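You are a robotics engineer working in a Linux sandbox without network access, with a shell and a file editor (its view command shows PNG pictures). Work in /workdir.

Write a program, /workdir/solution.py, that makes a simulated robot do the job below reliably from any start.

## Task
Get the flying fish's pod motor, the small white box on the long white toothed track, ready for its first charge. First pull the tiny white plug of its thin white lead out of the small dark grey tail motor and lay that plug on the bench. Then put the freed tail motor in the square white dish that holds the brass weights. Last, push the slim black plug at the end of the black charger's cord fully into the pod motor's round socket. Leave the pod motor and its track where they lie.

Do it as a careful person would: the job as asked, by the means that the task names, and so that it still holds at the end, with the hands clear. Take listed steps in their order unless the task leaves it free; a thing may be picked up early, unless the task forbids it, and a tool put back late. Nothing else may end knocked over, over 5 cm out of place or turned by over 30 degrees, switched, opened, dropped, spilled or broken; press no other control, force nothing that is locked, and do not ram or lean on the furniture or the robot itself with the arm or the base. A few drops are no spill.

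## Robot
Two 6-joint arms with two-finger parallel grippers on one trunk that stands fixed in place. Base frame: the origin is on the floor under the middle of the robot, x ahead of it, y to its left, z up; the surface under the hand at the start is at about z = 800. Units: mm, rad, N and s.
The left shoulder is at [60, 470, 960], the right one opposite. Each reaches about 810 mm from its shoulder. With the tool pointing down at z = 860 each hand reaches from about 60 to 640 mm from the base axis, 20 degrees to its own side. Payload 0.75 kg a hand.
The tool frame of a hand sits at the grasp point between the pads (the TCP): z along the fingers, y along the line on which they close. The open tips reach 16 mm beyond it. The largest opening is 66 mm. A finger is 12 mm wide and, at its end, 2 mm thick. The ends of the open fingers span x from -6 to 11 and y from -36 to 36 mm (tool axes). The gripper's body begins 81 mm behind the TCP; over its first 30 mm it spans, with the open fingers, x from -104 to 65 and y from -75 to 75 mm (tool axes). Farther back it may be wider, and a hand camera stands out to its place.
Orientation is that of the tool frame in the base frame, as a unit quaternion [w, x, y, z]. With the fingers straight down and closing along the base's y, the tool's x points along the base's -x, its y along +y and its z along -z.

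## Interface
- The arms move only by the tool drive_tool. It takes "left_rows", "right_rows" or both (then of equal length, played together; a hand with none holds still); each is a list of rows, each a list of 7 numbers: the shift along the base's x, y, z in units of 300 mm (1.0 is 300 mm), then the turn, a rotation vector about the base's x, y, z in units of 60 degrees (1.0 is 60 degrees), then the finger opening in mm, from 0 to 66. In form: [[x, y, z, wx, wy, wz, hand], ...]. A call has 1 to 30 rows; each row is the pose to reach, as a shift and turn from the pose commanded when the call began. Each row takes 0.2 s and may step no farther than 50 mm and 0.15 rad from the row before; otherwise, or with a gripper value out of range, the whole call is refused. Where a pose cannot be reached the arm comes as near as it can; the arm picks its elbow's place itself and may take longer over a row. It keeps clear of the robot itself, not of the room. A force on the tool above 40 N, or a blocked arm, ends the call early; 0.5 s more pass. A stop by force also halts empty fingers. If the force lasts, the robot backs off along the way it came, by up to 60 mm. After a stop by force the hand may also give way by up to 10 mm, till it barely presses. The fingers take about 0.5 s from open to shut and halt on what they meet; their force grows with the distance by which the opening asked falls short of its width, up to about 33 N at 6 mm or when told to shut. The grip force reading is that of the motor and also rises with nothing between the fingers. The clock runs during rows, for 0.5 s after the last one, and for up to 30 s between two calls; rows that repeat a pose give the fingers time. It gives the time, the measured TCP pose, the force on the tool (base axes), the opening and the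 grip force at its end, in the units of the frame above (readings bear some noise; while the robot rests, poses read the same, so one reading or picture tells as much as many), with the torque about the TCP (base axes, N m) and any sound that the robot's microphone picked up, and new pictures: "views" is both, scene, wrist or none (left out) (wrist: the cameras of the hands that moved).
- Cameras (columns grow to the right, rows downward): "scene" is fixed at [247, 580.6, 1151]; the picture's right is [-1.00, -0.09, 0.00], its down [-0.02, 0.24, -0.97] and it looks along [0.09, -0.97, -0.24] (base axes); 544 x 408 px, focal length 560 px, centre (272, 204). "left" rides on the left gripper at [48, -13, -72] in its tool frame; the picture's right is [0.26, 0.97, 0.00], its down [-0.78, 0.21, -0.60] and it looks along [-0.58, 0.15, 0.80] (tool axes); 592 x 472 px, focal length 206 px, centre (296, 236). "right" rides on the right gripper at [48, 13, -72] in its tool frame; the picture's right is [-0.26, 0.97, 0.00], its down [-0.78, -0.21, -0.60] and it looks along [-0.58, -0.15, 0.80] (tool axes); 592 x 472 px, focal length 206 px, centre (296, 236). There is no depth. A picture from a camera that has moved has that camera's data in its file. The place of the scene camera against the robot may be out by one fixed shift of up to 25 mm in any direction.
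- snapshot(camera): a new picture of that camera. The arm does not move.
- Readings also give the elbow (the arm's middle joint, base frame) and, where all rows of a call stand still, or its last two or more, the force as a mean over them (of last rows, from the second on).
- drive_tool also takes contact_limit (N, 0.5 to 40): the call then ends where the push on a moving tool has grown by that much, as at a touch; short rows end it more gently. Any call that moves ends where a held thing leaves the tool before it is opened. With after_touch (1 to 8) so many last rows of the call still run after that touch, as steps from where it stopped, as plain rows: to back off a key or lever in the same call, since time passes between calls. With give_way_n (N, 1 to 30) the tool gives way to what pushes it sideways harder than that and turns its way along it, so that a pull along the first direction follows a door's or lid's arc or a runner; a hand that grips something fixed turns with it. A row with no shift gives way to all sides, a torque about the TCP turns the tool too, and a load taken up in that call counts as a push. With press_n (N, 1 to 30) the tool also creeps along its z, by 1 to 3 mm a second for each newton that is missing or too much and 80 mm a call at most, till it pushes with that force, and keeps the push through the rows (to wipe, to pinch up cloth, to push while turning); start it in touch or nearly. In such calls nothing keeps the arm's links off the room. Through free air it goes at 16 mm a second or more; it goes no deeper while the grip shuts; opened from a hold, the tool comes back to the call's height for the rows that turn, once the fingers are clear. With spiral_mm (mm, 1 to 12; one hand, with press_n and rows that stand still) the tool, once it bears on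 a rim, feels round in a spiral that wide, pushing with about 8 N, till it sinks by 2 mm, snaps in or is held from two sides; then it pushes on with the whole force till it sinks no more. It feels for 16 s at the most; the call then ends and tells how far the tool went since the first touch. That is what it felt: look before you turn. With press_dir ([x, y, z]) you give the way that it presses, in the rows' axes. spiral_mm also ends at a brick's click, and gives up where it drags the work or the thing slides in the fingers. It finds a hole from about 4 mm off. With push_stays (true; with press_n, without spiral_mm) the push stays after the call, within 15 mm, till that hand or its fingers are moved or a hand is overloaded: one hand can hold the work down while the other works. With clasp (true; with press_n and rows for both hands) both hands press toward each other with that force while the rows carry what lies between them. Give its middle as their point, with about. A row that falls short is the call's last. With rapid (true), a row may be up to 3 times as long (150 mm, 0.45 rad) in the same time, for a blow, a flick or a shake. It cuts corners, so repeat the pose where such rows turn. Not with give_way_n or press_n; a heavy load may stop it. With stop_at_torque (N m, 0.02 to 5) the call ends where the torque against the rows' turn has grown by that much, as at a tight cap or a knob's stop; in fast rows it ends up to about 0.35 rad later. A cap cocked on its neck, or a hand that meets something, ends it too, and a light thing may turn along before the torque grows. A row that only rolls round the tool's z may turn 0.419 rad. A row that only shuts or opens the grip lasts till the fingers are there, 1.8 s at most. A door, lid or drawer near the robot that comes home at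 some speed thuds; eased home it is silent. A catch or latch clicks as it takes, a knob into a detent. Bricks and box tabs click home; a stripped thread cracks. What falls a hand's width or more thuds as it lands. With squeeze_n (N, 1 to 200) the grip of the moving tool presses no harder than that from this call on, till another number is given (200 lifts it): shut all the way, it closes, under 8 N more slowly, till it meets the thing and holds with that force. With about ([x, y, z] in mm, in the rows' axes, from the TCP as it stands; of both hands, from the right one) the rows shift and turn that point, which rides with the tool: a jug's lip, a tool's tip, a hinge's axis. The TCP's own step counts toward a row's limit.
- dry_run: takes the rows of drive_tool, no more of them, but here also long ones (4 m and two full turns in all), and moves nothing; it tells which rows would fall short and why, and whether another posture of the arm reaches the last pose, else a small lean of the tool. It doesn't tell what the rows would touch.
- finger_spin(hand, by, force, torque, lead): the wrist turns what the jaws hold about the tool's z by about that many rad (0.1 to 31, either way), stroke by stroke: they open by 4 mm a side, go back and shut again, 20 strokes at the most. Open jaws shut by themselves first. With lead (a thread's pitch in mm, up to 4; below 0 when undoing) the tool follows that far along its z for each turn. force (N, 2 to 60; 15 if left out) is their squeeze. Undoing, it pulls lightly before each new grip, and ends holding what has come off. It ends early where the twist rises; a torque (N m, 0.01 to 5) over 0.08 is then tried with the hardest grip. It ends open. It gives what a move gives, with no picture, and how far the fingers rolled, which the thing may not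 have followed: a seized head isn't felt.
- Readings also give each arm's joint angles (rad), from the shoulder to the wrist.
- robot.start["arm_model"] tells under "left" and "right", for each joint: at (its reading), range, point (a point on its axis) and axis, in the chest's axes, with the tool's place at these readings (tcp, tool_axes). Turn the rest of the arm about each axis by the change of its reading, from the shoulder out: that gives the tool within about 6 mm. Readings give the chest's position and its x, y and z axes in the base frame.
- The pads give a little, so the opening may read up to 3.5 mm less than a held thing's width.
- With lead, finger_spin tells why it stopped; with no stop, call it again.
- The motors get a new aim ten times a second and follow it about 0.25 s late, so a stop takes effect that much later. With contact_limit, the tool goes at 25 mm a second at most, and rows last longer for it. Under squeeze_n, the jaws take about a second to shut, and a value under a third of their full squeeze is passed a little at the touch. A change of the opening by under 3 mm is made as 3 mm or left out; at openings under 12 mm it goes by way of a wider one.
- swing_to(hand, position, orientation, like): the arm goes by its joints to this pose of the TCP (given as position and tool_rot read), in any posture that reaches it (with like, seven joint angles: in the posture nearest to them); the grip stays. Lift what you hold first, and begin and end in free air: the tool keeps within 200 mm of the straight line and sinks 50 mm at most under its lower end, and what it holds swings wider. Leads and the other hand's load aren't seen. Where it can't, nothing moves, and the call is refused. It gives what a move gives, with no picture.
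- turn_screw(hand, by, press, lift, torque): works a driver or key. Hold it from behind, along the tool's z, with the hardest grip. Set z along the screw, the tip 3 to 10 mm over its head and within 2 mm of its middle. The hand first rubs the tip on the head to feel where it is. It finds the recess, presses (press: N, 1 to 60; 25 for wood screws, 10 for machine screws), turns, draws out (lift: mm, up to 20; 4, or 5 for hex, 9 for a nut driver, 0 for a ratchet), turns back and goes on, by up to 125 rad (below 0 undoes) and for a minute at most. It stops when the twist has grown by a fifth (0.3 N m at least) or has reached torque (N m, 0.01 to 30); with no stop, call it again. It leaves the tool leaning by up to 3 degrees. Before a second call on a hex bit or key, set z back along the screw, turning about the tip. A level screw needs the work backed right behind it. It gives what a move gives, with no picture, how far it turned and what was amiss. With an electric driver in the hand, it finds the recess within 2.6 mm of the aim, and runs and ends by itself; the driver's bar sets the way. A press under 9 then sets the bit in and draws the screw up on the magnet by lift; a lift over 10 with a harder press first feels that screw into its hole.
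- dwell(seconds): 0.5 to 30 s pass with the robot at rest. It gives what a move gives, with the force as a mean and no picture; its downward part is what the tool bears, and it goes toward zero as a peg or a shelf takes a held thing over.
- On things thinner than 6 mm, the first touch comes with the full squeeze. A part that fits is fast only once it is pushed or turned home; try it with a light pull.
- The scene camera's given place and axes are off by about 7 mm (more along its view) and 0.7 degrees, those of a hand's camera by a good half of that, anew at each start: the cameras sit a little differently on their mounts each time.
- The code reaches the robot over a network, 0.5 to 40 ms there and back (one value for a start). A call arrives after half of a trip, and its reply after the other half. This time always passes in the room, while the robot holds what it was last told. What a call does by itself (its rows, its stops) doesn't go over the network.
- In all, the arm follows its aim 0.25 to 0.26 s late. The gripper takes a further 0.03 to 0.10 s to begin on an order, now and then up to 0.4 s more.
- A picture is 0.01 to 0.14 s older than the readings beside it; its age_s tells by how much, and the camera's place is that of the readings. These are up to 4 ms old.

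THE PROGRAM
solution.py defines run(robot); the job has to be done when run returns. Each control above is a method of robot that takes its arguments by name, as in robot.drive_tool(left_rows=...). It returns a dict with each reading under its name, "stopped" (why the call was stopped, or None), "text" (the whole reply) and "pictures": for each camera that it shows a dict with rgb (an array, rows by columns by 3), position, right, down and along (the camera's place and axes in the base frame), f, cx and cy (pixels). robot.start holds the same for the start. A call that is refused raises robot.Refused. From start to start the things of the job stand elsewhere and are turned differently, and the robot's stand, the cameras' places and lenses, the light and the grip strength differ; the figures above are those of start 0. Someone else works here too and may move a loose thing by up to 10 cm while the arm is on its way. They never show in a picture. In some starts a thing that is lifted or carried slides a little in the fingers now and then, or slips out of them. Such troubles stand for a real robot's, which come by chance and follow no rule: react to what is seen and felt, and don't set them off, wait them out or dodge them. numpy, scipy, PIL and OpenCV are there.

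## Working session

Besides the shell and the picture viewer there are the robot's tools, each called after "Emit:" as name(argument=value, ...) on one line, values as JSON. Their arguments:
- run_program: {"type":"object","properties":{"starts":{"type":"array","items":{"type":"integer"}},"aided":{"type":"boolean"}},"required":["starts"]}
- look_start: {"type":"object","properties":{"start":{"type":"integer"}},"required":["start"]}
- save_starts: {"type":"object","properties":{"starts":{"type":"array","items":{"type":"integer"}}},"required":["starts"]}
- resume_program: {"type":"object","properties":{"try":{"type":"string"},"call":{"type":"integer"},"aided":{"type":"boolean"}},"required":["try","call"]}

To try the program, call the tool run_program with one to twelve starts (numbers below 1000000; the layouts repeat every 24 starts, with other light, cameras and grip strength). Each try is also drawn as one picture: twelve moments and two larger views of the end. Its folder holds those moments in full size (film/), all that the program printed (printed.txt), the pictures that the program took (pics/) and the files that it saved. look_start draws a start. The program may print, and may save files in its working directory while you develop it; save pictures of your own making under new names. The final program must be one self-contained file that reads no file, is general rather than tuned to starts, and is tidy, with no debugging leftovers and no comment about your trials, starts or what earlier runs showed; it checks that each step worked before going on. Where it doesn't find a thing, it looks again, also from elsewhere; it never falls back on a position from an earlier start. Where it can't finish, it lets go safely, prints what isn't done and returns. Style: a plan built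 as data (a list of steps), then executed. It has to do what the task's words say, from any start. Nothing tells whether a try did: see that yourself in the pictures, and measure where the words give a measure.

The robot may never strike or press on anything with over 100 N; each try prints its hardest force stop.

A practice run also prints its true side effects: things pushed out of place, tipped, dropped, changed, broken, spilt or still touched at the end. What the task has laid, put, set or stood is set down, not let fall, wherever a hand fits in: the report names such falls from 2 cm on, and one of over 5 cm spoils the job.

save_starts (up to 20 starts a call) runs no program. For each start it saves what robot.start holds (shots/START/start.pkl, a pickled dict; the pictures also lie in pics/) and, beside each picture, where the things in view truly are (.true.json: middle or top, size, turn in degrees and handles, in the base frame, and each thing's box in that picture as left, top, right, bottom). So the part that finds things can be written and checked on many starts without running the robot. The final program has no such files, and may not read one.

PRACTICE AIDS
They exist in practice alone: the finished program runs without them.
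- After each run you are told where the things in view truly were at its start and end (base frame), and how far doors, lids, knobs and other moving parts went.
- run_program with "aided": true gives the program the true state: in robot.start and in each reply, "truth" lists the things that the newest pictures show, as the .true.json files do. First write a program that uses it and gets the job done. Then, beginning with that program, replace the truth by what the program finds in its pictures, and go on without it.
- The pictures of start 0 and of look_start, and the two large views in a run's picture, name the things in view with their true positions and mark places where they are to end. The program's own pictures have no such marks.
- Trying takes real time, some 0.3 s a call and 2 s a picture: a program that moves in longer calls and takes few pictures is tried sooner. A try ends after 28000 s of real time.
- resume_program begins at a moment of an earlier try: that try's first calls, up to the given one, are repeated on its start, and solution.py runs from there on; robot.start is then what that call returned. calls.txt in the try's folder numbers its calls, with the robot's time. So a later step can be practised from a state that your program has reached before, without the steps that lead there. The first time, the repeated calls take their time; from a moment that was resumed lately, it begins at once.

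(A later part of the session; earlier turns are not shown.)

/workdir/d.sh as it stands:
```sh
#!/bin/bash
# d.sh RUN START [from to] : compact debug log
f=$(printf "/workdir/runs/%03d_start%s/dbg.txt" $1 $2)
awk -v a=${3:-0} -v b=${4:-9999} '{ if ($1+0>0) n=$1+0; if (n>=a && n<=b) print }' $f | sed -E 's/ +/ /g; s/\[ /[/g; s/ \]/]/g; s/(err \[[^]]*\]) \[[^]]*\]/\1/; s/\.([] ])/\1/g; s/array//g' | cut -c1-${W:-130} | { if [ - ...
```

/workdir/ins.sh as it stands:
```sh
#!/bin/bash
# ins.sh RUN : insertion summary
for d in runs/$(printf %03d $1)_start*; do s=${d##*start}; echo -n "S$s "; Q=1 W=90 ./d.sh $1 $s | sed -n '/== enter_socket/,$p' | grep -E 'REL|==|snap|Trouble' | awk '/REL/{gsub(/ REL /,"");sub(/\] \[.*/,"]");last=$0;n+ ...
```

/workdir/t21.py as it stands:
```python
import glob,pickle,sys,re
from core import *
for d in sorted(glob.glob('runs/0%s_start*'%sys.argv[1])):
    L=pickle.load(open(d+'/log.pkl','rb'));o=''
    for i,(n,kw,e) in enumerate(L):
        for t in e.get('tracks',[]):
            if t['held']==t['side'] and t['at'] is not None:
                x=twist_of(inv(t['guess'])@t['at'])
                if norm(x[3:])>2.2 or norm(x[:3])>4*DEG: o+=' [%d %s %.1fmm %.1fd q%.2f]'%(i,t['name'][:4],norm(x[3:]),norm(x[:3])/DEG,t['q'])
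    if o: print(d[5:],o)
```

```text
truly, at the end (base frame, mm): tail motor middle [469.0, 82.0, 817.0], turned -10.0 degrees; parts dish middle [495.0, 78.0, 811.0], turned 80.0 degrees; charger plug middle [347.0, -63.0, 830.0], turned 0.0 degrees; pod motor middle [358.0, -26.0, 823.0], turned 0.0 degrees; charger cord middle [345.0, -356.0, 805.0]; battery lid middle [496.0, 210.0, 829.0], turned to -0.0 degrees (shut 0.0, open 105.0); battery lid catch middle [493.0, 177.0, 832.0], slid to 0.0 (shut 0.0, open 7.0); pod power switch middle [351.0, -18.0, 843.0], slid to 0.0 (shut 0.0, open 6.0); rocker arm middle [469.0, 82.0, 844.0], turned to 0.0 degrees (shut 0.0, open 35.0); remote control middle [530.0, 210.0, 814.0], turned -90.0 degrees; dive key middle [536.0, 177.0, 829.0], slid to -0.0 (shut 0.0, open 2.0); battery charger middle [509.0, -447.0, 815.0], turned -2.0 degrees; toothed track middle [354.0, -27.0, 802.0], slid to 0.0 (shut -130.0, open 140.0); climb key middle [559.0, 177.0, 829.0], slid to -0.0 (shut 0.0, open 2.0); brass ballast weight middle [499.0, 98.0, 811.0], turned 80.0 degrees; brass ballast weight middle [497.0, 70.0, 811.0], turned 80.0 degrees
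truly, parts that move: toothed track slides from -130 (shut) to 140 (open) mm: -0 at the start, -0 to -0 on the way, 0 at the end; battery lid catch slides from 0 (shut) to 7 (open) mm: 0 at the start, 0 to 0 on the way, 0 at the end; battery lid turns from 0 (shut) to 105 (open) degrees: -0 at the start, -0 to -0 on the way, -0 at the end; dive key slides from 0 (shut) to 2 (open) mm: -0 at the start, -0 to -0 on the way, -0 at the end; rocker arm turns from 0 (shut) to 35 (open) degrees: 0 at the start, 0 to 0 on the way, 0 at the end; climb key slides from 0 (shut) to 2 (open) mm: -0 at the start, -0 to -0 on the way, -0 at the end; tail right key slides from 0 (shut) to 2 (open) mm: -0 at the start, -0 to -0 on the way, -0 at the end; remote power switch slides from 0 (shut) to 8 (open) mm: 0 at the start, 0 to 0 on the way, 0 at the end
206 The job is done.

start 52: the program ran to its end; ended at 353 s after 212 calls; force stops 0; side effects: none; picture: runs/028_start52/film.png
truly, at the start (base frame, mm): tail motor middle [490.0, -80.0, 813.0], turned 0.0 degrees; parts dish middle [460.0, 104.0, 811.0], turned 52.0 degrees; charger plug middle [370.0, -211.0, 805.0], turned 0.0 degrees; pod motor middle [354.0, 26.0, 823.0], turned 0.0 degrees; pod power switch middle [347.0, 34.0, 843.0], slid to 0.0 (shut 0.0, open 6.0); toothed track middle [350.0, 25.0, 802.0], slid to -0.0 (shut -130.0, open 140.0); brass ballast weight middle [444.0, 116.0, 811.0], turned 52.0 degrees; brass ballast weight middle [464.0, 76.0, 811.0], turned 52.0 degrees; brass ballast weight middle [472.0, 120.0, 811.0], turned 52.0 degrees; rocker arm middle [490.0, -80.0, 840.0], turned to -0.0 degrees (shut 0.0, open 35.0); battery lid catch middle [493.0, 227.0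, 832.0], slid to 0.0 (shut 0.0, open 7.0); charger cord middle [346.0, -349.0, 803.0]; battery lid middle [496.0, 260.0, 829.0], turned to -0.0 degrees (shut 0.0, open 105.0); tail lead middle [520.0, -63.0, 804.0]; dive key middle [536.0, 227.0, 829.0], slid to -0.0 (shut 0.0, open 2.0); climb key middle [559.0, 227.0, 829.0], slid to -0.0 (shut 0.0, open 2.0)
truly, at the end (base frame, mm): tail motor middle [482.0, 86.0, 817.0], turned -37.0 degrees; parts dish middle [461.0, 102.0, 811.0], turned 53.0 degrees; charger plug middle [347.0, -11.0, 830.0], turned 1.0 degrees; pod motor middle [358.0, 26.0, 823.0], turned 1.0 degrees; charger cord middle [345.0, -306.0, 805.0]; battery lid middle [496.0, 260.0, 829.0], turned to -0.0 degrees (shut 0.0, open 105.0); battery lid catch middle [493.0, 227.0, 832.0], slid to 0.0 (shut 0.0, open 7.0); brass ballast weight middle [445.0, 114.0, 811.0], turned 53.0 degrees; pod power switch middle [351.0, 33.0, 843.0], slid to 0.0 (shut 0.0, open 6.0); dive key middle [536.0, 227.0, 829.0], slid to -0.0 (shut 0.0, open 2.0); remote control middle [530.0, 260.0, 814.0], turned -90.0 degrees; brass ballast weight middle [473.0, 118.0, 811.0], turned 53.0 degrees; brass ballast weight middle [446.0, 87.0, 811.0], turned 53.0 degrees; rocker arm middle [482.0, 86.0, 844.0], turned to 0.0 degrees (shut 0.0, open 35.0); climb key middle [559.0, 227.0, 829.0], slid to -0.0 (shut 0.0, open 2.0); toothed track middle [354.0, 25.0, 802.0], slid to 0.0 (shut -130.0, open 140.0)
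truly, parts that move: pod power switch slides from 0 (shut) to 6 (open) mm: 0 at the start, 0 to 0 on the way, 0 at the end; toothed track slides from -130 (shut) to 140 (open) mm: -0 at the start, -0 to -0 on the way, 0 at the end; rocker arm turns from 0 (shut) to 35 (open) degrees: -0 at the start, -0 to -0 on the way, 0 at the end; battery lid catch slides from 0 (shut) to 7 (open) mm: 0 at the start, 0 to 0 on the way, 0 at the end; battery lid turns from 0 (shut) to 105 (open) degrees: -0 at the start, -0 to -0 on the way, -0 at the end; dive key slides from 0 (shut) to 2 (open) mm: -0 at the start, -0 to -0 on the way, -0 at the end; climb key slides from 0 (shut) to 2 (open) mm: -0 at the start, -0 to -0 on the way, -0 at the end; remote power switch slides from 0 (shut) to 8 (open) mm: 0 at the start, 0 to 0 on the way, 0 at the end
212 The job is done.

start 53: the program ran to its end; ended at 400 s after 236 calls; force stops 0; side effects: none; picture: runs/028_start53/film.png
truly, at the start (base frame, mm): tail motor middle [490.0, -130.0, 813.0], turned 0.0 degrees; parts dish middle [595.0, 81.0, 811.0], turned -2.0 degrees; charger plug middle [370.0, -261.0, 805.0], turned 0.0 degrees; pod motor middle [354.0, -24.0, 823.0], turned 0.0 degrees; toothed track middle [350.0, -25.0, 802.0], slid to -0.0 (shut -130.0, open 140.0); battery lid catch middle [493.0, 177.0, 832.0], slid to 0.0 (shut 0.0, open 7.0); battery lid middle [496.0, 210.0, 829.0], turned to -0.0 degrees (shut 0.0, open 105.0); rocker arm middle [490.0, -130.0, 840.0], turned to 0.0 degrees (shut 0.0, open 35.0); dive key middle [536.0, 177.0, 829.0], slid to -0.0 (shut 0.0, open 2.0); remote power switch middle [527.0, 214.0, 831.0], slid to 0.0 (shut 0.0, open 8.0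); charger cord middle [346.0, -399.0, 803.0]; climb key middle [559.0, 177.0, 829.0], slid to -0.0 (shut 0.0, open 2.0); remote control middle [530.0, 210.0, 814.0], turned -90.0 degrees; channel switch middle [560.0, 206.0, 831.0], slid to 8.0 (shut 0.0, open 8.0); brass ballast weight middle [574.0, 62.0, 811.0], turned -2.0 degrees; tail right key middle [548.0, 231.0, 829.0], slid to -0.0 (shut 0.0, open 2.0)
truly, at the end (base frame, mm): tail motor middle [570.0, 80.0, 817.0], turned -1.0 degrees; parts dish middle [595.0, 80.0, 811.0], turned -2.0 degrees; charger plug middle [348.0, -62.0, 830.0], turned 0.0 degrees; pod motor middle [358.0, -25.0, 823.0], turned 0.0 degrees; charger cord middle [345.0, -356.0, 805.0]; battery lid middle [496.0, 210.0, 829.0], turned to -0.0 degrees (shut 0.0, open 105.0); battery lid catch middle [493.0, 177.0, 832.0], slid to 0.0 (shut 0.0, open 7.0); remote power switch middle [527.0, 214.0, 831.0], slid to 0.0 (shut 0.0, open 8.0); tail left key middle [548.0, 253.0, 829.0], slid to -0.0 (shut 0.0, open 2.0); tail right key middle [548.0, 231.0, 829.0], slid to -0.0 (shut 0.0, open 2.0); pod power switch middle [351.0, -17.0, 843.0], slid to -0.0 (shut 0.0, open 6.0); remote control middle [530.0, 210.0, 814.0], turned -90.0 degrees; dive key middle [536.0, 177.0, 829.0], slid to -0.0 (shut 0.0, open 2.0); battery charger middle [509.0, -447.0, 815.0], turned -2.0 degrees; channel switch middle [560.0, 206.0, 831.0], slid to 8.0 (shut 0.0, open 8.0); toothed track middle [354.0, -26.0, 802.0], slid to -0.1 (shut -130.0, open 140.0)
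truly, parts that move: toothed track slides from -130 (shut) to 140 (open) mm: -0 at the start, -0.1 to -0 on the way, -0.1 at the end; battery lid catch slides from 0 (shut) to 7 (open) mm: 0 at the start, 0 to 0 on the way, 0 at the end; battery lid turns from 0 (shut) to 105 (open) degrees: -0 at the start, -0 to -0 on the way, -0 at the end; rocker arm turns from 0 (shut) to 35 (open) degrees: 0 at the start, 0 to 0 on the way, 0 at the end; dive key slides from 0 (shut) to 2 (open) mm: -0 at the start, -0 to -0 on the way, -0 at the end; remote power switch slides from 0 (shut) to 8 (open) mm: 0 at the start, 0 to 0 on the way, 0 at the end; climb key slides from 0 (shut) to 2 (open) mm: -0 at the start, -0 to -0 on the way, -0 at the end; channel switch slides from 0 (shut) to 8 (open) mm: 8 at the start, 8 to 8 on the way, 8 at the end
236 The job is done.

start 54: the program ran to its end; ended at 342 s after 202 calls; force stops 0; side effects: none; picture: runs/028_start54/film.png
truly, at the start (base frame, mm): tail motor middle [490.0, -130.0, 813.0], turned 0.0 degrees; parts dish middle [488.0, 77.0, 811.0], turned 174.0 degrees; charger plug middle [370.0, -261.0, 805.0], turned 0.0 degrees; pod motor middle [354.0, -24.0, 823.0], turned 0.0 degrees; toothed track middle [350.0, -25.0, 802.0], slid to -0.0 (shut -130.0, open 140.0); brass ballast weight middle [468.0, 79.0, 811.0], turned 174.0 degrees; brass ballast weight middle [486.0, 57.0, 811.0], turned 174.0 degrees; battery lid catch middle [493.0, 177.0, 832.0], slid to 0.0 (shut 0.0, open 7.0); brass ballast weight middle [510.0, 95.0, 811.0], turned 174.0 degrees; battery lid middle [496.0, 210.0, 829.0], turned to -0.0 degrees (shut 0.0, open 105.0); dive key middle [536.0, 177.0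, 829.0], slid to -0.0 (shut 0.0, open 2.0); rocker arm middle [490.0, -130.0, 840.0], turned to 0.0 degrees (shut 0.0, open 35.0); climb key middle [559.0, 177.0, 829.0], slid to -0.0 (shut 0.0, open 2.0); remote control middle [530.0, 210.0, 814.0], turned -90.0 degrees; tail right key middle [548.0, 231.0, 829.0], slid to -0.0 (shut 0.0, open 2.0); tail lead middle [524.0, -111.0, 804.0]
truly, at the end (base frame, mm): tail motor middle [463.0, 78.0, 817.0], turned -6.0 degrees; parts dish middle [489.0, 76.0, 811.0], turned 174.0 degrees; charger plug middle [344.0, -62.0, 830.0], turned -1.0 degrees; pod motor middle [355.0, -24.0, 823.0], turned -1.0 degrees; charger cord middle [345.0, -357.0, 805.0]; battery lid middle [496.0, 210.0, 829.0], turned to -0.0 degrees (shut 0.0, open 105.0); battery lid catch middle [493.0, 177.0, 832.0], slid to 0.0 (shut 0.0, open 7.0); rocker arm middle [463.0, 78.0, 844.0], turned to 0.0 degrees (shut 0.0, open 35.0); pod power switch middle [349.0, -17.0, 843.0], slid to 0.0 (shut 0.0, open 6.0); remote control middle [530.0, 210.0, 814.0], turned -90.0 degrees; dive key middle [536.0, 177.0, 829.0], slid to -0.0 (shut 0.0, open 2.0); battery charger middle [509.0, -447.0, 815.0], turned -2.0 degrees; toothed track middle [351.0, -26.0, 802.0], slid to 0.1 (shut -130.0, open 140.0); climb key middle [559.0, 177.0, 829.0], slid to -0.0 (shut 0.0, open 2.0); brass ballast weight middle [493.0, 79.0, 811.0], turned 174.0 degrees; brass ballast weight middle [511.0, 93.0, 811.0], turned 174.0 degrees
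truly, parts that move: toothed track slides from -130 (shut) to 140 (open) mm: -0 at the start, -0 to 0.1 on the way, 0.1 at the end; battery lid catch slides from 0 (shut) to 7 (open) mm: 0 at the start, 0 to 0 on the way, 0 at the end; battery lid turns from 0 (shut) to 105 (open) degrees: -0 at the start, -0 to -0 on the way, -0 at the end; dive key slides from 0 (shut) to 2 (open) mm: -0 at the start, -0 to -0 on the way, -0 at the end; rocker arm turns from 0 (shut) to 35 (open) degrees: 0 at the start, 0 to 0 on the way, 0 at the end; climb key slides from 0 (shut) to 2 (open) mm: -0 at the start, -0 to -0 on the way, -0 at the end; tail right key slides from 0 (shut) to 2 (open) mm: -0 at the start, -0 to -0 on the way, -0 at the end; pod power switch slides from 0 (shut) to 6 (open) mm: 0 at the start, 0 to 0 on the way, 0 at the end
202 The job is done.

start 55: the program ran to its end; ended at 352 s after 207 calls; force stops 0; side effects: none; picture: runs/028_start55/film.png
truly, at the start (base frame, mm): tail lead plug middle [490.0, -169.0, 817.0], turned 0.0 degrees; tail motor middle [490.0, -130.0, 813.0], turned 0.0 degrees; parts dish middle [457.0, 12.0, 811.0], turned 38.0 degrees; charger plug middle [370.0, -261.0, 805.0], turned 0.0 degrees; pod motor middle [354.0, -24.0, 823.0], turned 0.0 degrees; pod power switch middle [347.0, -16.0, 843.0], slid to 0.0 (shut 0.0, open 6.0); toothed track middle [350.0, -25.0, 802.0], slid to -0.0 (shut -130.0, open 140.0); brass ballast weight middle [445.0, 28.0, 811.0], turned 38.0 degrees; brass ballast weight middle [453.0, -16.0, 811.0], turned 38.0 degrees; brass ballast weight middle [473.0, 24.0, 811.0], turned 38.0 degrees; charger cord middle [346.0, -399.0, 803.0]; battery lid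 catch middle [493.0, 177.0, 832.0], slid to 0.0 (shut 0.0, open 7.0); battery charger middle [509.0, -447.0, 815.0], turned -2.0 degrees; battery lid middle [496.0, 210.0, 829.0], turned to -0.0 degrees (shut 0.0, open 105.0); rocker arm middle [490.0, -130.0, 840.0], turned to -0.0 degrees (shut 0.0, open 35.0); dive key middle [536.0, 177.0, 829.0], slid to -0.0 (shut 0.0, open 2.0)
truly, at the end (base frame, mm): tail motor middle [437.0, -3.0, 817.0], turned 38.0 degrees; parts dish middle [457.0, 12.0, 811.0], turned 37.0 degrees; charger plug middle [347.0, -61.0, 830.0], turned 1.0 degrees; pod motor middle [357.0, -24.0, 823.0], turned 0.0 degrees; charger cord middle [346.0, -356.0, 805.0]; battery lid middle [496.0, 210.0, 829.0], turned to -0.0 degrees (shut 0.0, open 105.0); battery lid catch middle [493.0, 177.0, 832.0], slid to 0.0 (shut 0.0, open 7.0); pod power switch middle [350.0, -17.0, 843.0], slid to 0.0 (shut 0.0, open 6.0); remote control middle [530.0, 210.0, 814.0], turned -90.0 degrees; dive key middle [536.0, 177.0, 829.0], slid to -0.0 (shut 0.0, open 2.0); toothed track middle [353.0, -25.0, 802.0], slid to 0.1 (shut -130.0, open 140.0); climb key middle [559.0, 177.0, 829.0], slid to -0.0 (shut 0.0, open 2.0); rocker arm middle [437.0, -3.0, 844.0], turned to -0.0 degrees (shut 0.0, open 35.0); brass ballast weight middle [445.0, 28.0, 811.0], turned 37.0 degrees; tail lead middle [528.0, -106.0, 803.0]; brass ballast weight middle [473.0, 25.0, 811.0], turned 37.0 degrees
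truly, parts that move: pod power switch slides from 0 (shut) to 6 (open) mm: 0 at the start, 0 to 0 on the way, 0 at the end; toothed track slides from -130 (shut) to 140 (open) mm: -0 at the start, -0 to 0.1 on the way, 0.1 at the end; battery lid catch slides from 0 (shut) to 7 (open) mm: 0 at the start, 0 to 0 on the way, 0 at the end; battery lid turns from 0 (shut) to 105 (open) degrees: -0 at the start, -0 to -0 on the way, -0 at the end; rocker arm turns from 0 (shut) to 35 (open) degrees: -0 at the start, -0 to -0 on the way, -0 at the end; dive key slides from 0 (shut) to 2 (open) mm: -0 at the start, -0 to -0 on the way, -0 at the end; climb key slides from 0 (shut) to 2 (open) mm: -0 at the start, -0 to -0 on the way, -0 at the end; remote power switch slides from 0 (shut) to 8 (open) mm: 0 at the start, 0 to 0 on the way, 0 at the end
207 The job is done.

start 56: the program ran to its end; ended at 734 s after 474 calls; force stops 0; side effects: none; picture: runs/028_start56/film.png
truly, at the start (base frame, mm): tail motor middle [490.0, -130.0, 813.0], turned 0.0 degrees; parts dish middle [498.0, 44.0, 811.0], turned -172.0 degrees; charger plug middle [370.0, -261.0, 805.0], turned 0.0 degrees; pod motor middle [354.0, -24.0, 823.0], turned 0.0 degrees; pod power switch middle [347.0, -16.0, 843.0], slid to 0.0 (shut 0.0, open 6.0); toothed track middle [350.0, -25.0, 802.0], slid to -0.0 (shut -130.0, open 140.0); brass ballast weight middle [478.0, 41.0, 811.0], turned -172.0 degrees; rocker arm middle [490.0, -130.0, 840.0], turned to 0.0 degrees (shut 0.0, open 35.0); brass ballast weight middle [501.0, 24.0, 811.0], turned -172.0 degrees; battery lid catch middle [493.0, 177.0, 832.0], slid to 0.0 (shut 0.0, open 7.0); brass ballast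 weight middle [515.0, 66.0, 811.0], turned -172.0 degrees; charger cord middle [346.0, -399.0, 803.0]; battery lid middle [496.0, 210.0, 829.0], turned to -0.0 degrees (shut 0.0, open 105.0); dive key middle [536.0, 177.0, 829.0], slid to -0.0 (shut 0.0, open 2.0); tail lead middle [522.0, -113.0, 804.0]; climb key middle [559.0, 177.0, 829.0], slid to -0.0 (shut 0.0, open 2.0)
truly, at the end (base frame, mm): tail motor middle [498.0, 65.0, 817.0], turned 97.0 degrees; parts dish middle [501.0, 40.0, 811.0], turned -173.0 degrees; charger plug middle [344.0, -65.0, 830.0], turned -1.0 degrees; pod motor middle [355.0, -27.0, 823.0], turned -1.0 degrees; charger cord middle [342.0, -347.0, 805.0]; battery lid middle [496.0, 210.0, 829.0], turned to -0.0 degrees (shut 0.0, open 105.0); battery lid catch middle [493.0, 177.0, 832.0], slid to 0.0 (shut 0.0, open 7.0); pod power switch middle [348.0, -20.0, 843.0], slid to 0.0 (shut 0.0, open 6.0); remote control middle [530.0, 210.0, 814.0], turned -90.0 degrees; dive key middle [536.0, 177.0, 829.0], slid to -0.0 (shut 0.0, open 2.0); battery charger middle [509.0, -447.0, 815.0], turned -2.0 degrees; toothed track middle [351.0, -29.0, 802.0], slid to 0.0 (shut -130.0, open 140.0); rocker arm middle [498.0, 65.0, 844.0], turned to -0.0 degrees (shut 0.0, open 35.0); climb key middle [559.0, 177.0, 829.0], slid to -0.0 (shut 0.0, open 2.0); tail lead middle [531.0, -105.0, 803.0]; brass ballast weight middle [481.0, 38.0, 811.0], turned -173.0 degrees
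truly, parts that move: pod power switch slides from 0 (shut) to 6 (open) mm: 0 at the start, 0 to 0 on the way, 0 at the end; toothed track slides from -130 (shut) to 140 (open) mm: -0 at the start, -0 to -0 on the way, 0 at the end; rocker arm turns from 0 (shut) to 35 (open) degrees: 0 at the start, 0 to 0 on the way, -0 at the end; battery lid catch slides from 0 (shut) to 7 (open) mm: 0 at the start, 0 to 0 on the way, 0 at the end; battery lid turns from 0 (shut) to 105 (open) degrees: -0 at the start, -0 to -0 on the way, -0 at the end; dive key slides from 0 (shut) to 2 (open) mm: -0 at the start, -0 to -0 on the way, -0 at the end; climb key slides from 0 (shut) to 2 (open) mm: -0 at the start, -0 to -0 on the way, -0 at the end; remote power switch slides from 0 (shut) to 8 (open) mm: 0 at the start, 0 to 0 on the way, 0 at the end
350 Trouble on the way to push the charger's plug into the pod motor's socket: the charger plug does not go into the socket
474 The job is done.

start 57: the program ran to its end; ended at 458 s after 288 calls; force stops 0; side effects: none; picture: runs/028_start57/film.png
truly, at the start (base frame, mm): tail motor middle [490.0, -130.0, 813.0], turned 0.0 degrees; parts dish middle [475.0, 63.0, 811.0], turned 164.0 degrees; charger plug middle [370.0, -261.0, 805.0], turned 0.0 degrees; pod motor middle [354.0, -24.0, 823.0], turned 0.0 degrees; pod power switch middle [347.0, -16.0, 843.0], slid to 0.0 (shut 0.0, open 6.0); brass ballast weight middle [456.0, 68.0, 811.0], turned 164.0 degrees; toothed track middle [350.0, -25.0, 802.0], slid to -0.0 (shut -130.0, open 140.0); brass ballast weight middle [470.0, 44.0, 811.0], turned 164.0 degrees; brass ballast weight middle [500.0, 77.0, 811.0], turned 164.0 degrees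; battery lid catch middle [493.0, 177.0, 832.0], slid to 0.0 (shut 0.0, open 7.0); battery lid middle [496.0, 210.0, 829.0], turned to -0.0 degrees (shut 0.0, open 105.0); dive key middle [536.0, 177.0, 829.0], slid to -0.0 (shut 0.0, open 2.0); rocker arm middle [490.0, -130.0, 840.0], turned to -0.0 degrees (shut 0.0, open 35.0); climb key middle [559.0, 177.0, 829.0], slid to -0.0 (shut 0.0, open 2.0); remote control middle [530.0, 210.0, 814.0], turned -90.0 degrees; tail right key middle [548.0, 231.0, 829.0], slid to -0.0 (shut 0.0, open 2.0)
truly, at the end (base frame, mm): tail lead plug middle [470.0, -141.0, 803.0], turned 5.0 degrees; tail motor middle [452.0, 68.0, 817.0], turned -15.0 degrees; parts dish middle [476.0, 61.0, 811.0], turned 165.0 degrees; charger plug middle [358.0, -53.0, 830.0], turned 1.0 degrees; pod motor middle [369.0, -16.0, 823.0], turned 0.0 degrees; charger cord middle [350.0, -349.0, 805.0]; battery lid middle [496.0, 210.0, 829.0], turned to -0.0 degrees (shut 0.0, open 105.0); battery lid catch middle [493.0, 177.0, 832.0], slid to 0.0 (shut 0.0, open 7.0); rocker arm middle [452.0, 68.0, 844.0], turned to 0.0 degrees (shut 0.0, open 35.0); tail left key middle [548.0, 253.0, 829.0], slid to -0.0 (shut 0.0, open 2.0); tail right key middle [548.0, 231.0, 829.0], slid to -0.0 (shut 0.0, open 2.0); remote control middle [530.0, 210.0, 814.0], turned -90.0 degrees; battery charger middle [509.0, -447.0, 815.0], turned -2.0 degrees; dive key middle [536.0, 177.0, 829.0], slid to -0.0 (shut 0.0, open 2.0); pod power switch middle [362.0, -8.0, 843.0], slid to 0.0 (shut 0.0, open 6.0); climb key middle [559.0, 177.0, 829.0], slid to -0.0 (shut 0.0, open 2.0)
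truly, parts that move: pod power switch slides from 0 (shut) to 6 (open) mm: 0 at the start, 0 to 0 on the way, 0 at the end; toothed track slides from -130 (shut) to 140 (open) mm: -0 at the start, -0 to -0 on the way, 0 at the end; battery lid catch slides from 0 (shut) to 7 (open) mm: 0 at the start, 0 to 0 on the way, 0 at the end; battery lid turns from 0 (shut) to 105 (open) degrees: -0 at the start, -0 to -0 on the way, -0 at the end; dive key slides from 0 (shut) to 2 (open) mm: -0 at the start, -0 to -0 on the way, -0 at the end; rocker arm turns from 0 (shut) to 35 (open) degrees: -0 at the start, -0 to -0 on the way, 0 at the end; climb key slides from 0 (shut) to 2 (open) mm: -0 at the start, -0 to -0 on the way, -0 at the end; tail right key slides from 0 (shut) to 2 (open) mm: -0 at the start, -0 to -0 on the way, -0 at the end
288 The job is done.

start 58: the program ran to its end; ended at 361 s after 219 calls; force stops 0; side effects: none; picture: runs/028_start58/film.png
truly, at the start (base frame, mm): tail motor middle [490.0, -130.0, 813.0], turned 0.0 degrees; parts dish middle [477.0, 54.0, 811.0], turned -163.0 degrees; charger plug middle [370.0, -261.0, 805.0], turned 0.0 degrees; pod motor middle [354.0, -24.0, 823.0], turned 0.0 degrees; pod power switch middle [347.0, -16.0, 843.0], slid to 0.0 (shut 0.0, open 6.0); toothed track middle [350.0, -25.0, 802.0], slid to -0.0 (shut -130.0, open 140.0); brass ballast weight middle [458.0, 48.0, 811.0], turned -163.0 degrees; brass ballast weight middle [483.0, 35.0, 811.0], turned -163.0 degrees; brass ballast weight middle [490.0, 79.0, 811.0], turned -163.0 degrees; battery lid catch middle [493.0, 177.0, 832.0], slid to 0.0 (shut 0.0, open 7.0); rocker arm middle [490.0, -130.0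, 840.0], turned to -0.0 degrees (shut 0.0, open 35.0); charger cord middle [346.0, -399.0, 803.0]; battery lid middle [496.0, 210.0, 829.0], turned to -0.0 degrees (shut 0.0, open 105.0); dive key middle [536.0, 177.0, 829.0], slid to -0.0 (shut 0.0, open 2.0); tail lead middle [520.0, -113.0, 804.0]; climb key middle [559.0, 177.0, 829.0], slid to -0.0 (shut 0.0, open 2.0)
truly, at the end (base frame, mm): tail motor middle [455.0, 45.0, 817.0], turned 17.0 degrees; parts dish middle [479.0, 51.0, 811.0], turned -163.0 degrees; charger plug middle [346.0, -61.0, 830.0], turned 0.0 degrees; pod motor middle [356.0, -24.0, 823.0], turned 0.0 degrees; charger cord middle [344.0, -353.0, 805.0]; battery lid middle [496.0, 210.0, 829.0], turned to -0.0 degrees (shut 0.0, open 105.0); battery lid catch middle [493.0, 177.0, 832.0], slid to 0.0 (shut 0.0, open 7.0); pod power switch middle [349.0, -16.0, 843.0], slid to 0.0 (shut 0.0, open 6.0); remote control middle [530.0, 210.0, 814.0], turned -90.0 degrees; dive key middle [536.0, 177.0, 829.0], slid to -0.0 (shut 0.0, open 2.0); rocker arm middle [455.0, 45.0, 844.0], turned to -0.0 degrees (shut 0.0, open 35.0); toothed track middle [352.0, -25.0, 802.0], slid to -0.0 (shut -130.0, open 140.0); climb key middle [559.0, 177.0, 829.0], slid to -0.0 (shut 0.0, open 2.0); brass ballast weight middle [492.0, 76.0, 811.0], turned -163.0 degrees; brass ballast weight middle [481.0, 53.0, 811.0], turned -162.0 degrees; tail lead middle [519.0, -105.0, 803.0]
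truly, parts that move: pod power switch slides from 0 (shut) to 6 (open) mm: 0 at the start, 0 to 0 on the way, 0 at the end; toothed track slides from -130 (shut) to 140 (open) mm: -0 at the start, -0 to -0 on the way, -0 at the end; battery lid catch slides from 0 (shut) to 7 (open) mm: 0 at the start, 0 to 0 on the way, 0 at the end; rocker arm turns from 0 (shut) to 35 (open) degrees: -0 at the start, -0 to -0 on the way, -0 at the end; battery lid turns from 0 (shut) to 105 (open) degrees: -0 at the start, -0 to -0 on the way, -0 at the end; dive key slides from 0 (shut) to 2 (open) mm: -0 at the start, -0 to -0 on the way, -0 at the end; climb key slides from 0 (shut) to 2 (open) mm: -0 at the start, -0 to -0 on the way, -0 at the end; remote power switch slides from 0 (shut) to 8 (open) mm: 0 at the start, 0 to 0 on the way, 0 at the end
219 The job is done.

start 59: the program ran to its end; ended at 424 s after 261 calls; force stops 0; side effects: none; picture: runs/028_start59/film.png
truly, at the start (base frame, mm): tail motor middle [490.0, -130.0, 813.0], turned 0.0 degrees; parts dish middle [555.0, 72.0, 811.0], turned -1.0 degrees; charger plug middle [370.0, -261.0, 805.0], turned 0.0 degrees; pod motor middle [354.0, -24.0, 823.0], turned 0.0 degrees; pod power switch middle [347.0, -16.0, 843.0], slid to 0.0 (shut 0.0, open 6.0); toothed track middle [350.0, -25.0, 802.0], slid to -0.0 (shut -130.0, open 140.0); rocker arm middle [490.0, -130.0, 840.0], turned to -0.0 degrees (shut 0.0, open 35.0); charger cord middle [346.0, -399.0, 803.0]; battery charger middle [509.0, -447.0, 815.0], turned -2.0 degrees; tail lead middle [520.0, -113.0, 804.0]; battery lid catch middle [493.0, 177.0, 832.0], slid to 0.0 (shut 0.0, open 7.0); brass ballast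 weight middle [535.0, 52.0, 811.0], turned -1.0 degrees; battery lid middle [496.0, 210.0, 829.0], turned to -0.0 degrees (shut 0.0, open 105.0); brass ballast weight middle [555.0, 92.0, 811.0], turned -1.0 degrees; dive key middle [536.0, 177.0, 829.0], slid to -0.0 (shut 0.0, open 2.0); brass ballast weight middle [575.0, 72.0, 811.0], turned -1.0 degrees
truly, at the end (base frame, mm): tail motor middle [530.0, 71.0, 817.0], turned -1.0 degrees; parts dish middle [556.0, 71.0, 811.0], turned 0.0 degrees; charger plug middle [342.0, -62.0, 830.0], turned 1.0 degrees; pod motor middle [352.0, -24.0, 823.0], turned 1.0 degrees; charger cord middle [344.0, -354.0, 805.0]; battery lid middle [496.0, 210.0, 829.0], turned to -0.0 degrees (shut 0.0, open 105.0); battery lid catch middle [493.0, 177.0, 832.0], slid to 0.0 (shut 0.0, open 7.0); tail right key middle [548.0, 231.0, 829.0], slid to -0.0 (shut 0.0, open 2.0); pod power switch middle [345.0, -17.0, 843.0], slid to -0.0 (shut 0.0, open 6.0); remote control middle [530.0, 210.0, 814.0], turned -90.0 degrees; dive key middle [536.0, 177.0, 829.0], slid to -0.0 (shut 0.0, open 2.0); toothed track middle [348.0, -26.0, 802.0], slid to -0.0 (shut -130.0, open 140.0); climb key middle [559.0, 177.0, 829.0], slid to -0.0 (shut 0.0, open 2.0); tail lead middle [519.0, -106.0, 803.0]; rocker arm middle [530.0, 71.0, 844.0], turned to 0.0 degrees (shut 0.0, open 35.0); instruction leaflet middle [590.0, 440.0, 800.0], its own corners [[478.0, 504.0, 800.0], [493.0, 354.0, 800.0], [702.0, 376.0, 800.0], [687.0, 526.0, 800.0]], 100% lying open
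truly, parts that move: pod power switch slides from 0 (shut) to 6 (open) mm: 0 at the start, 0 to 0 on the way, -0 at the end; toothed track slides from -130 (shut) to 140 (open) mm: -0 at the start, -0 to -0 on the way, -0 at the end; rocker arm turns from 0 (shut) to 35 (open) degrees: -0 at the start, -0 to -0 on the way, 0 at the end; battery lid catch slides from 0 (shut) to 7 (open) mm: 0 at the start, 0 to 0 on the way, 0 at the end; battery lid turns from 0 (shut) to 105 (open) degrees: -0 at the start, -0 to -0 on the way, -0 at the end; dive key slides from 0 (shut) to 2 (open) mm: -0 at the start, -0 to -0 on the way, -0 at the end; climb key slides from 0 (shut) to 2 (open) mm: -0 at the start, -0 to -0 on the way, -0 at the end; tail right key slides from 0 (shut) to 2 (open) mm: -0 at the start, -0 to -0 on the way, -0 at the end
261 The job is done.
```

```bash
cd /workdir; ./ins.sh 28; python3 t21.py '28' | tail -20
```

```text
S48 <enter> 4x[-0 2.1 -0.5] <push> SNAP <check> <clear> 
S49 <enter> 5x[0 2.2 0.1] <push> SNAP <check> <clear> 
S50 <enter> 4x[-0.1 2.2 0.2] <push> SNAP <check> <clear> 
S51 <enter> 4x[0 1.4 -0.6] <push> SNAP <check> <clear> 
S52 <enter> 3x[-0 2.9 -0.5] <push> SNAP <check> <clear> 
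S53 <enter> 5x[-0 3.4 0.1] <push> SNAP <check> <clear> 
S54 <enter> 4x[0.1 1.7 -0.9] <push> SNAP <check> <clear> 
S55 <enter> 3x[0.1 2 -0.1] <push> SNAP <check> <clear> 
S56 <enter> 3x[-0.1 2.1 -0.2] <push> 1x[3.6 11.5 -7.4] <enter> 3x[1.9 4.9 5.9] <enter> 3x[-1.3 3.7 -2.2] <enter> 3x[-1.4 9.2 3.3] <enter> 4x[1.7 3.7 2.5] <enter> 3x[-0.5 5.6 -1.5] <push> 1x[-1 10.9 0.3] <push> 1x[3.8 10.8 1.2] <enter> 3x[-1.5 4.4 -0.9] <push> 1x[-1 10.9 -0.3] <push> 1x[-1.2 7.4 9.4] <en
S57 <enter> 3x[-1.9 -0.4 -1.7] <enter> 5x[0 2.3 -0.7] <push> 1x[0.1 4 -0.8] <push> 1x[0.8 3.7 0.7] <push> 1x[0.9 3.9 1.3] <enter> 5x[0.2 1.7 -0.7] <push> SNAP <check> <clear> 
S58 <enter> 3x[-0 3.1 -0.2] <push> SNAP <check> <clear> 
S59 <enter> 3x[-1.6 -0.4 -0] <enter> 6x[-0.1 1.8 -0.2] <push> SNAP <check> <clear> 
028_start55  [20 tail 3.6mm 1.0d q0.61]
028_start56  [228 char 8.0mm 0.9d q0.47] [253 char 2.3mm 0.3d q0.47] [268 char 4.8mm 2.0d q0.51] [301 char 2.8mm 0.9d q0.49] [341 char 2.3mm 0.2d q0.48]
028_start57  [241 char 4.2mm 2.2d q0.34] [242 char 2.4mm 0.7d q0.41]
```

```bash
cd /workdir; cat d.sh; W=170 ./d.sh 28 57 | sed -n '/== connect/,$p' | sed -n '20,175p'
```

```text
#!/bin/bash
# d.sh RUN START [from to] : compact debug log
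f=$(printf "/workdir/runs/%03d_start%s/dbg.txt" $1 $2)
awk -v a=${3:-0} -v b=${4:-9999} '{ if ($1+0>0) n=$1+0; if (n>=a && n<=b) print }' $f | sed -E 's/ +/ /g; s/\[ /[/g; s/ \]/]/g; s/(err \[[^]]*\]) \[[^]]*\]/\1/; s/\.([] ])/\1/g; s/array//g' | cut -c1-${W:-130} | { if [ -n "$Q" ]; then grep -v ' mv '; else cat; fi; }
172 mv r n2 t296 [372.2 -256.5 803.5] err [1.4 -0 5.7] F [4 -7 19] w 30.7
173 mv r n1 t297 [371.9 -256.6 803.7] err [-0.3 -0.1 0.2] F [1 -2 7] w 30.3
174 fingers r 0 -> 7.5 32.7 [371 -256.1 803.5] F [1 -1 6]
175 look r | char d105 q0.70 s0.47 e0.2/0.1 m0
176 mv r n3 t300 [368.7 -257.3 832.3] err [-2.3 -1.1 0.5] F [-2 -0 -10] w 7.5
177 mv r n2 t302 [362.4 -216.4 830.3] err [-1.6 1.9 -1.6] F [-9 -5 5] w 7.5
178 mv r n3 t303 [354.7 -162.5 829.6] err [1.2 -1 -2.3] F [-8 -8 3] w 7.5
179 mv r n2 t304 [343.5 -116.4 830] err [-1.3 -2.3 -1.8] F [-8 -9 4] w 7.5
180 look r | pod d167 q0.79 s0.63 e4.0/0.8 m2 | char d105 q0.75 s0.48 e1.4/1.7 m1
181 mv l n27 t311 [344.7 24.4 879.5] err [-7 6.8 -15.5] F [1 1 6] w 58.1
182 mv l n3 t313 [351.9 16.8 895.8] err [0.3 -0.8 0.8] F [5 -5 -4] w 58.1
183 mv l n2 t314 [352.9 18.2 864.1] err [1.2 0.5 1.3] F [2 -2 6] w 58.1
184 look l | pod d168 q0.89 s1.00 e3.7/0.4 m1
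185 mv l n4 t316 [350.7 4.1 835.4] err [-0.7 2.3 -3.2] F [-11 12 3] w 58.1
186 look l | pod d136 q0.89 s1.00 e0.8/0.3 m1
187 mv l n2 t319 [350.9 1.9 837.9] err [-0.6 0.4 -0.7] F [-10 13 1] w 58.1
188 look l | pod d138 q0.88 s1.00 e0.1/0.2 m0
189 mv l n4 t322 [351.3 -8 825.5] err [-0 -0.8 0.4] F [-9 11 2] w 58.1
190 look l | pod d123 q0.90 s1.00 e0.2/0.1 m0
191 fingers l 0 -> 28.9 32.9 [351.3 -8.4 825] F [-6 6 3]
192 look l | pod d124 q0.89 s0.88 e0.5/0.1 m0
193 mv r n13 t328 [345.3 -77.9 830.4] err [0.3 1.1 -0.7] F [-8 -10 2] w 7.5
194 look r | pod d145 q0.82 s0.69 e1.0/0.3 m0 | char d106 q0.74 s0.47 e0.4/1.1 m0
195 look l | pod d123 q0.89 s0.82 e0.3/0.2 m1 | char d126 q0.55 s0.55 e2.3/1.5 m3
 REL [1 -12.7 3] [2.4 -0.3 0.6]
== enter_socket t 330.3
196 mv r n3 t332 [341.4 -71.9 827.7] err [-3.2 -0.9 -1] F [-9 -11 1] w 7.5
197 mv r n2 t333 [343.2 -70.9 828.8] err [-1.4 0.2 0.2] F [-9 -11 2] w 7.5
198 look r | pod d139 q0.79 s0.69 e0.7/0.2 m0 | char d105 q0.71 s0.48 e0.3/0.4 m0
199 look l | pod d123 q0.88 s0.79 e0.2/0.1 m0 | char d121 q0.54 s0.55 e0.7/0.6 m1
 REL [-1.3 -5 1.8] [-0.5 0.2 0.3]
200 mv r n3 t337 [346 -68.4 826.7] err [1.3 -0.3 -0.1] F [-3 -6 5] w 7.5
201 mv r n1 t338 [344.5 -67.7 826.5] err [-0.1 0.5 -0.3] F [2 2 5] w 7.5
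202 look r | pod d136 q0.80 s0.68 e0.3/0.2 m0 | char d104 q0.67 s0.48 e0.2/0.2 m0
203 look l | pod d123 q0.88 s0.79 e0.5/0.1 m0 | char d122 q0.46 s0.56 e0.7/0.6 m1
 REL [-0.7 -2.8 -0.4] [-0.4 -0.1 -0.1]
204 mv r n9 t343 [343.6 -65.4 824.6] err [-1.2 -6.2 -1.8] F [-11 -18 3] w 7.5
205 look r | pod d133 q0.81 s0.66 e1.6/0.1 m1 | char d104 q0.69 s0.47 e0.1/0.4 m0
206 look l | pod d123 q0.88 s0.78 e1.0/0.1 m1 | char d122 q0.47 s0.55 e0.1/0.6 m0
 REL [-1.9 -0.4 -1.7] [-0.9 0.4 0.4]
 -> [-1.9 -0.4 -1.7]
== enter_socket t 344.9
207 mv r n3 t347 [344.4 -70.4 822.6] err [-1.5 -0 -4.8] F [10 12 -5] w 7.5
208 mv r n2 t348 [345.6 -71.8 825.9] err [-0.2 -1.5 -1.4] F [8 6 -6] w 7.5
209 mv r n1 t349 [345.3 -71.6 826.7] err [-0.6 -1.2 -0.7] F [-1 -1 -9] w 7.5
210 look r | pod d139 q0.81 s0.69 e0.4/0.2 m0 | char d103 q0.74 s0.47 e0.1/0.4 m0
211 look l | pod d124 q0.88 s0.80 e0.2/0.2 m0 | char d123 q0.63 s0.58 e0.4/0.5 m1
 REL [-0.5 -6.9 0.7] [0.1 -0.2 -0]
212 mv r n3 t352 [346.4 -68 828.4] err [-0.1 -0.4 1.3] F [-10 -10 2] w 7.5
213 look r | pod d139 q0.81 s0.68 e0.1/0.0 m0 | char d104 q0.66 s0.47 e0.1/0.2 m0
214 look l | pod d123 q0.88 s0.79 e0.1/0.1 m0 | char d120 q0.49 s0.57 e0.2/0.5 m0
 REL [0.5 -3 2.2] [-0.2 -0.2 0.5]
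215 mv r n2 t356 [345.8 -66.1 827.6] err [-0.8 1.4 0.6] F [4 2 5] w 7.5
216 mv r n2 t357 [345.2 -66.7 826.1] err [-1.3 0.8 -0.9] F [8 10 -4] w 7.8
217 mv r n2 t358 [347 -68.3 827.4] err [0.4 -0.8 0.4] F [-3 -3 -8] w 7.8
218 look r | pod d138 q0.81 s0.69 e0.5/0.1 m0 | char d104 q0.64 s0.49 e0.1/0.2 m0
219 look l | pod d123 q0.88 s0.79 e0.2/0.1 m0 | char d120 q0.58 s0.59 e0.2/0.3 m0
 REL [1.6 -2.9 1.9] [0 -0.1 0.1]
220 mv r n2 t362 [346.5 -66.6 828.3] err [-0 1.1 1.4] F [8 7 -5] w 7.8
221 mv r n2 t363 [346.3 -67.2 826.8] err [-0.2 0.5 -0.1] F [2 2 3] w 7.8
222 look r | pod d137 q0.82 s0.67 e0.3/0.1 m0 | char d103 q0.64 s0.49 e0.1/0.2 m0
223 look l | pod d123 q0.88 s0.79 e0.2/0.1 m0 | char d122 q0.48 s0.58 e0.2/0.3 m0
 REL [0.3 -2.9 -0.2] [-0.1 -0.3 -0.4]
224 mv r n9 t368 [346.1 -62.5 825.5] err [-0.5 -3.7 -1.3] F [-12 -17 3] w 7.8
225 look r | pod d134 q0.82 s0.62 e0.4/0.2 m0 | char d103 q0.58 s0.48 e0.2/0.3 m0
226 look l | pod d123 q0.88 s0.76 e0.2/0.1 m0 | char d119 q0.34 s0.56 e0.3/1.3 m1 X
 REL [0 2.3 -0.7] [-0.5 0.2 0.1]
 -> [0 2.3 -0.7]
== push_home t 369.5
== push t 369.5
227 mv l n1 t372 [356.4 -5.6 824.5] err [3.5 2.6 -0.1] F [1 7 6] w 28.9
227 mv r n5 t372 [349.7 -58.3 825.5] err [3.6 -4.9 -0.9] F [-3 -16 7] w 7.8
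228 mv l n3 t373 [356.7 -5.2 824.5] err [3.9 2.9 -0.2] F [4 8 7] w 28.9
228 mv r n4 t373 [349.9 -57.2 825.2] err [3.8 -3.9 -1.2] F [-2 -20 9] w 7.8
229 mv l n3 t375 [356.7 -5 824.5] err [3.9 3.1 -0.1] F [8 8 8] w 28.9
229 mv r n3 t375 [350.2 -56.4 825] err [4 -3 -1.4] F [-1 -23 8] w 7.9
230 mv l n3 t376 [356.4 -5 824.7] err [3.6 3.1 0] F [5 14 8] w 28.9
230 mv r n3 t376 [349.6 -56.3 825.1] err [3.5 -2.9 -1.3] F [4 -18 -6] w 7.8
231 mv l n3 t377 [354.8 -5 824.5] err [1.9 3.2 -0.2] F [0 19 9] w 28.9
231 mv r n3 t377 [347.6 -55.8 825.1] err [1.5 -2.4 -1.3] F [18 -8 -1] w 7.9
232 mv l n1 t378 [354.7 -5.4 824.6] err [-0.1 -0.4 0.1] F [-1 4 5] w 28.9
232 mv r n1 t378 [347.2 -56.4 825.2] err [-0.5 -0.6 0.1] F [-4 -6 -7] w 7.9
233 look r | pod d132 q0.85 s0.63 e3.4/0.3 m1 | char d104 q0.40 s0.49 e0.9/0.2 m0
234 look l | pod d123 q0.87 s0.77 e1.0/0.2 m0 | char d118 q0.30 s0.49 e2.6/3.5 m3 X
 REL [0.1 4 -0.8] [0 0.3 -0.4]
== push t 380.1
235 mv l n1 t382 [355.9 -4.4 824.2] err [1.3 1.1 -0.2] F [-0 4 6] w 28.9
235 mv r n4 t382 [349.4 -55.9 825.4] err [1.8 -6.1 -0.9] F [-13 -23 6] w 7.8
236 mv l n1 t384 [357 -3.1 824.2] err [2.5 2.4 -0.3] F [-2 10 7] w 28.9
236 mv r n4 t384 [350.6 -54.3 825.4] err [3 -4.6 -0.9] F [-9 -26 8] w 7.9
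237 mv l n2 t385 [357.5 -2.3 824.2] err [2.9 3.3 -0.3] F [-10 21 8] w 28.9
237 mv r n3 t385 [351.2 -53.3 825.1] err [3.5 -3.5 -1.2] F [-3 -23 10] w 7.9
238 mv l n3 t386 [357.8 -2.1 824.4] err [3.3 3.4 -0.1] F [-4 21 11] w 28.9
238 mv r n3 t386 [351.4 -52.4 825.2] err [3.7 -2.7 -1.1] F [0 -24 -2] w 7.9
239 mv l n3 t388 [357.8 -2.2 824.5] err [3.2 3.3 -0] F [-4 26 11] w 28.9
239 mv r n3 t388 [351.3 -51.9 825.1] err [3.7 -2.1 -1.2] F [6 -19 -3] w 7.8
240 mv l n1 t389 [358.6 -2.8 825] err [0.8 -0.6 0.6] F [-7 9 5] w 28.9
240 mv r n1 t389 [351.8 -52.5 826.5] err [0.4 -0.6 1.3] F [-7 -9 -7] w 7.8
241 look r | pod d133 q0.60 s0.60 e7.8/0.2 m5 X | char d103 q0.34 s0.51 e4.2/2.2 m3 X
242 look r | pod d133 q0.85 s0.62 e5.6/0.1 m1 | char d103 q0.41 s0.43 e2.4/0.7 m0
243 look l | pod d124 q0.87 s0.76 e1.1/0.1 m1 | char d117 q0.31 s0.47 e1.4/5.1 m2 X
 REL [0.8 3.7 0.7] [-0.3 -0.3 -0.6]
== push t 391.7
244 mv l n1 t394 [360.1 -0.6 823.3] err [1.5 2.2 -1.2] F [-4 10 6] w 28.9
244 mv r n4 t394 [353.7 -50.5 824.3] err [2.3 -5.3 -0.6] F [-11 -22 7] w 7.8
245 mv l n2 t395 [361.6 0.5 823.6] err [3 3.2 -1] F [7 3 -1] w 28.9
245 mv r n3 t395 [355.4 -49.5 824.5] err [4 -4.3 -0.4] F [-11 -28 5] w 7.8
246 mv l n1 t396 [362.4 1 823.9] err [0.8 0.5 0.3] F [3 1 -5] w 28.9
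246 mv r n1 t396 [355.8 -48.8 824.6] err [0.4 0.7 0.1] F [-3 -8 6] w 7.8
247 look r | pod d131 q0.83 s0.62 e5.8/0.3 m4 | char d102 q0.48 s0.43 e0.5/0.4 m0
248 look l | pod d123 q0.88 s0.76 e1.0/0.4 m1 | char d115 q0.35 s0.47 e1.4/12.2 m5 X
 REL [0.9 3.9 1.3] [-0.2 -0.3 -0.2]
 -> False
== enter_socket t 397.9
249 mv r n4 t400 [351.7 -52.1 826.2] err [-3.6 6.1 1] F [9 14 -3] w 7.8
250 mv r n3 t401 [359.9 -62.6 825.2] err [4.6 -4.3 0.1] F [8 9 -5] w 7.8
251 mv r n3 t402 [356.8 -59.9 825.1] err [1.5 -1.6 -0.1] F [-8 -9 2] w 7.8
252 mv r n1 t403 [355.8 -57.5 826.2] err [0.5 0.8 1] F [3 2 5] w 7.8
253 look r | pod d136 q0.79 s0.68 e4.1/0.4 m13 | char d101 q0.65 s0.43 e0.2/1.3 m0
254 look l | pod d125 q0.88 s0.76 e4.0/0.4 m14 | char d121 q0.45 s0.57 e3.2/3.6 m5
 REL [0.8 -1.6 -1.6] [4.9 -0.2 -1.4]
255 mv r n3 t407 [354.6 -57 827.9] err [-1.3 0.2 0.9] F [-11 -11 1] w 7.8
256 mv r n2 t408 [355.9 -57.8 826] err [0 -0.5 -1] F [-10 -11 1] w 7.8
257 look r | pod d133 q0.76 s0.66 e1.2/0.5 m1 | char d104 q0.76 s0.43 e0.3/0.2 m0
258 look l | pod d124 q0.88 s0.79 e1.6/0.3 m3 | char d122 q0.51 s0.56 e0.9/0.4 m0
 REL [0.4 -3.2 -2] [-0.3 0.1 -0.3]
259 mv r n2 t412 [356 -57.7 825.5] err [0.3 -0.6 -2.2] F [1 4 -5] w 7.8
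260 mv r n2 t413 [355.3 -57.7 825.7] err [-0.4 -0.6 -2] F [2 2 -8] w 7.8
261 mv r n2 t414 [356.5 -56.7 828.2] err [0.7 0.4 0.5] F [11 14 -5] w 7.8
262 look r | pod d135 q0.76 s0.67 e1.4/0.3 m3 | char d104 q0.76 s0.45 e0.0/0.1 m0
263 look l | pod d124 q0.88 s0.79 e1.2/0.3 m2 | char d120 q0.44 s0.57 e1.0/0.2 m1
 REL [1.2 -2.7 -0.2] [0.3 -0.1 -0.4]
264 mv r n1 t417 [356.9 -56.9 829] err [1.1 0.4 0.9] F [-3 -5 -7] w 7.8
265 mv r n1 t418 [356.9 -56.9 828.9] err [1.1 0.4 0.8] F [11 11 -3] w 7.8
266 mv r n1 t419 [356.5 -57.1 828.2] err [0.8 0.1 0.1] F [11 11 -4] w 7.8
267 look r | pod d135 q0.74 s0.67 e0.9/0.2 m1 | char d105 q0.74 s0.45 e0.1/0.1 m0
268 look l | pod d125 q0.88 s0.79 e1.3/0.1 m3 | char d121 q0.49 s0.54 e0.6/0.2 m0
 REL [0.7 -3 0.1] [0.2 -0.1 -0.3]
269 mv r n10 t424 [356.7 -51.5 827.5] err [0.9 -3.5 -0.9] F [-10 -15 -0] w 7.8
270 look r | pod d132 q0.78 s0.63 e1.6/0.3 m2 | char d105 q0.64 s0.47 e0.3/0.2 m0
271 look l | pod d124 q0.87 s0.77 e1.4/0.2 m3 | char d119 q0.48 s0.56 e0.3/0.1 m0
 REL [0.2 1.7 -0.7] [-0.3 -0 0]
 -> [0.2 1.7 -0.7]
== push_home t 426.2
== push t 426.2
272 mv l n1 t428 [365.6 3.4 824.5] err [2.6 1.9 -0.5] F [2 1 -3] w 28.9
272 mv r n5 t428 [358.5 -46.2 826.7] err [2 -4.5 -1.4] F [-9 -19 3] w 7.8
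273 mv l n2 t430 [363.4 4.5 822.8] err [0.5 3.1 -2.1] F [7 -2 -1] w 28.9
273 mv r n3 t430 [356.7 -45 825.2] err [0.3 -3.4 -3] F [-9 -20 0] w 7.8
 ! 274 None ['heard: snap']
274 mv l n2 t431 [362.3 2.8 823.7] err [-0.6 1.3 -1.3] F [-2 9 -2] w 28.9
274 mv r n3 t431 [355.3 -42.7 826.1] err [-1.1 -1.1 -2.1] F [-7 -17 -7] w 7.8
275 mv l n1 t432 [363.1 3 824.9] err [0.1 1.5 -0] F [-1 12 -1] w 28.9
275 mv r n2 t432 [356.3 -42.3 827.2] err [-0.1 -0.6 -0.9] F [1 -10 -5] w 7.8
276 mv l n1 t433 [363.4 3.8 823.6] err [0.5 2.3 -1.4] F [-13 22 2] w 28.9
276 mv r n1 t433 [356.4 -41.4 825.6] err [-0 0.3 -2.5] F [14 5 -4] w 7.8
```

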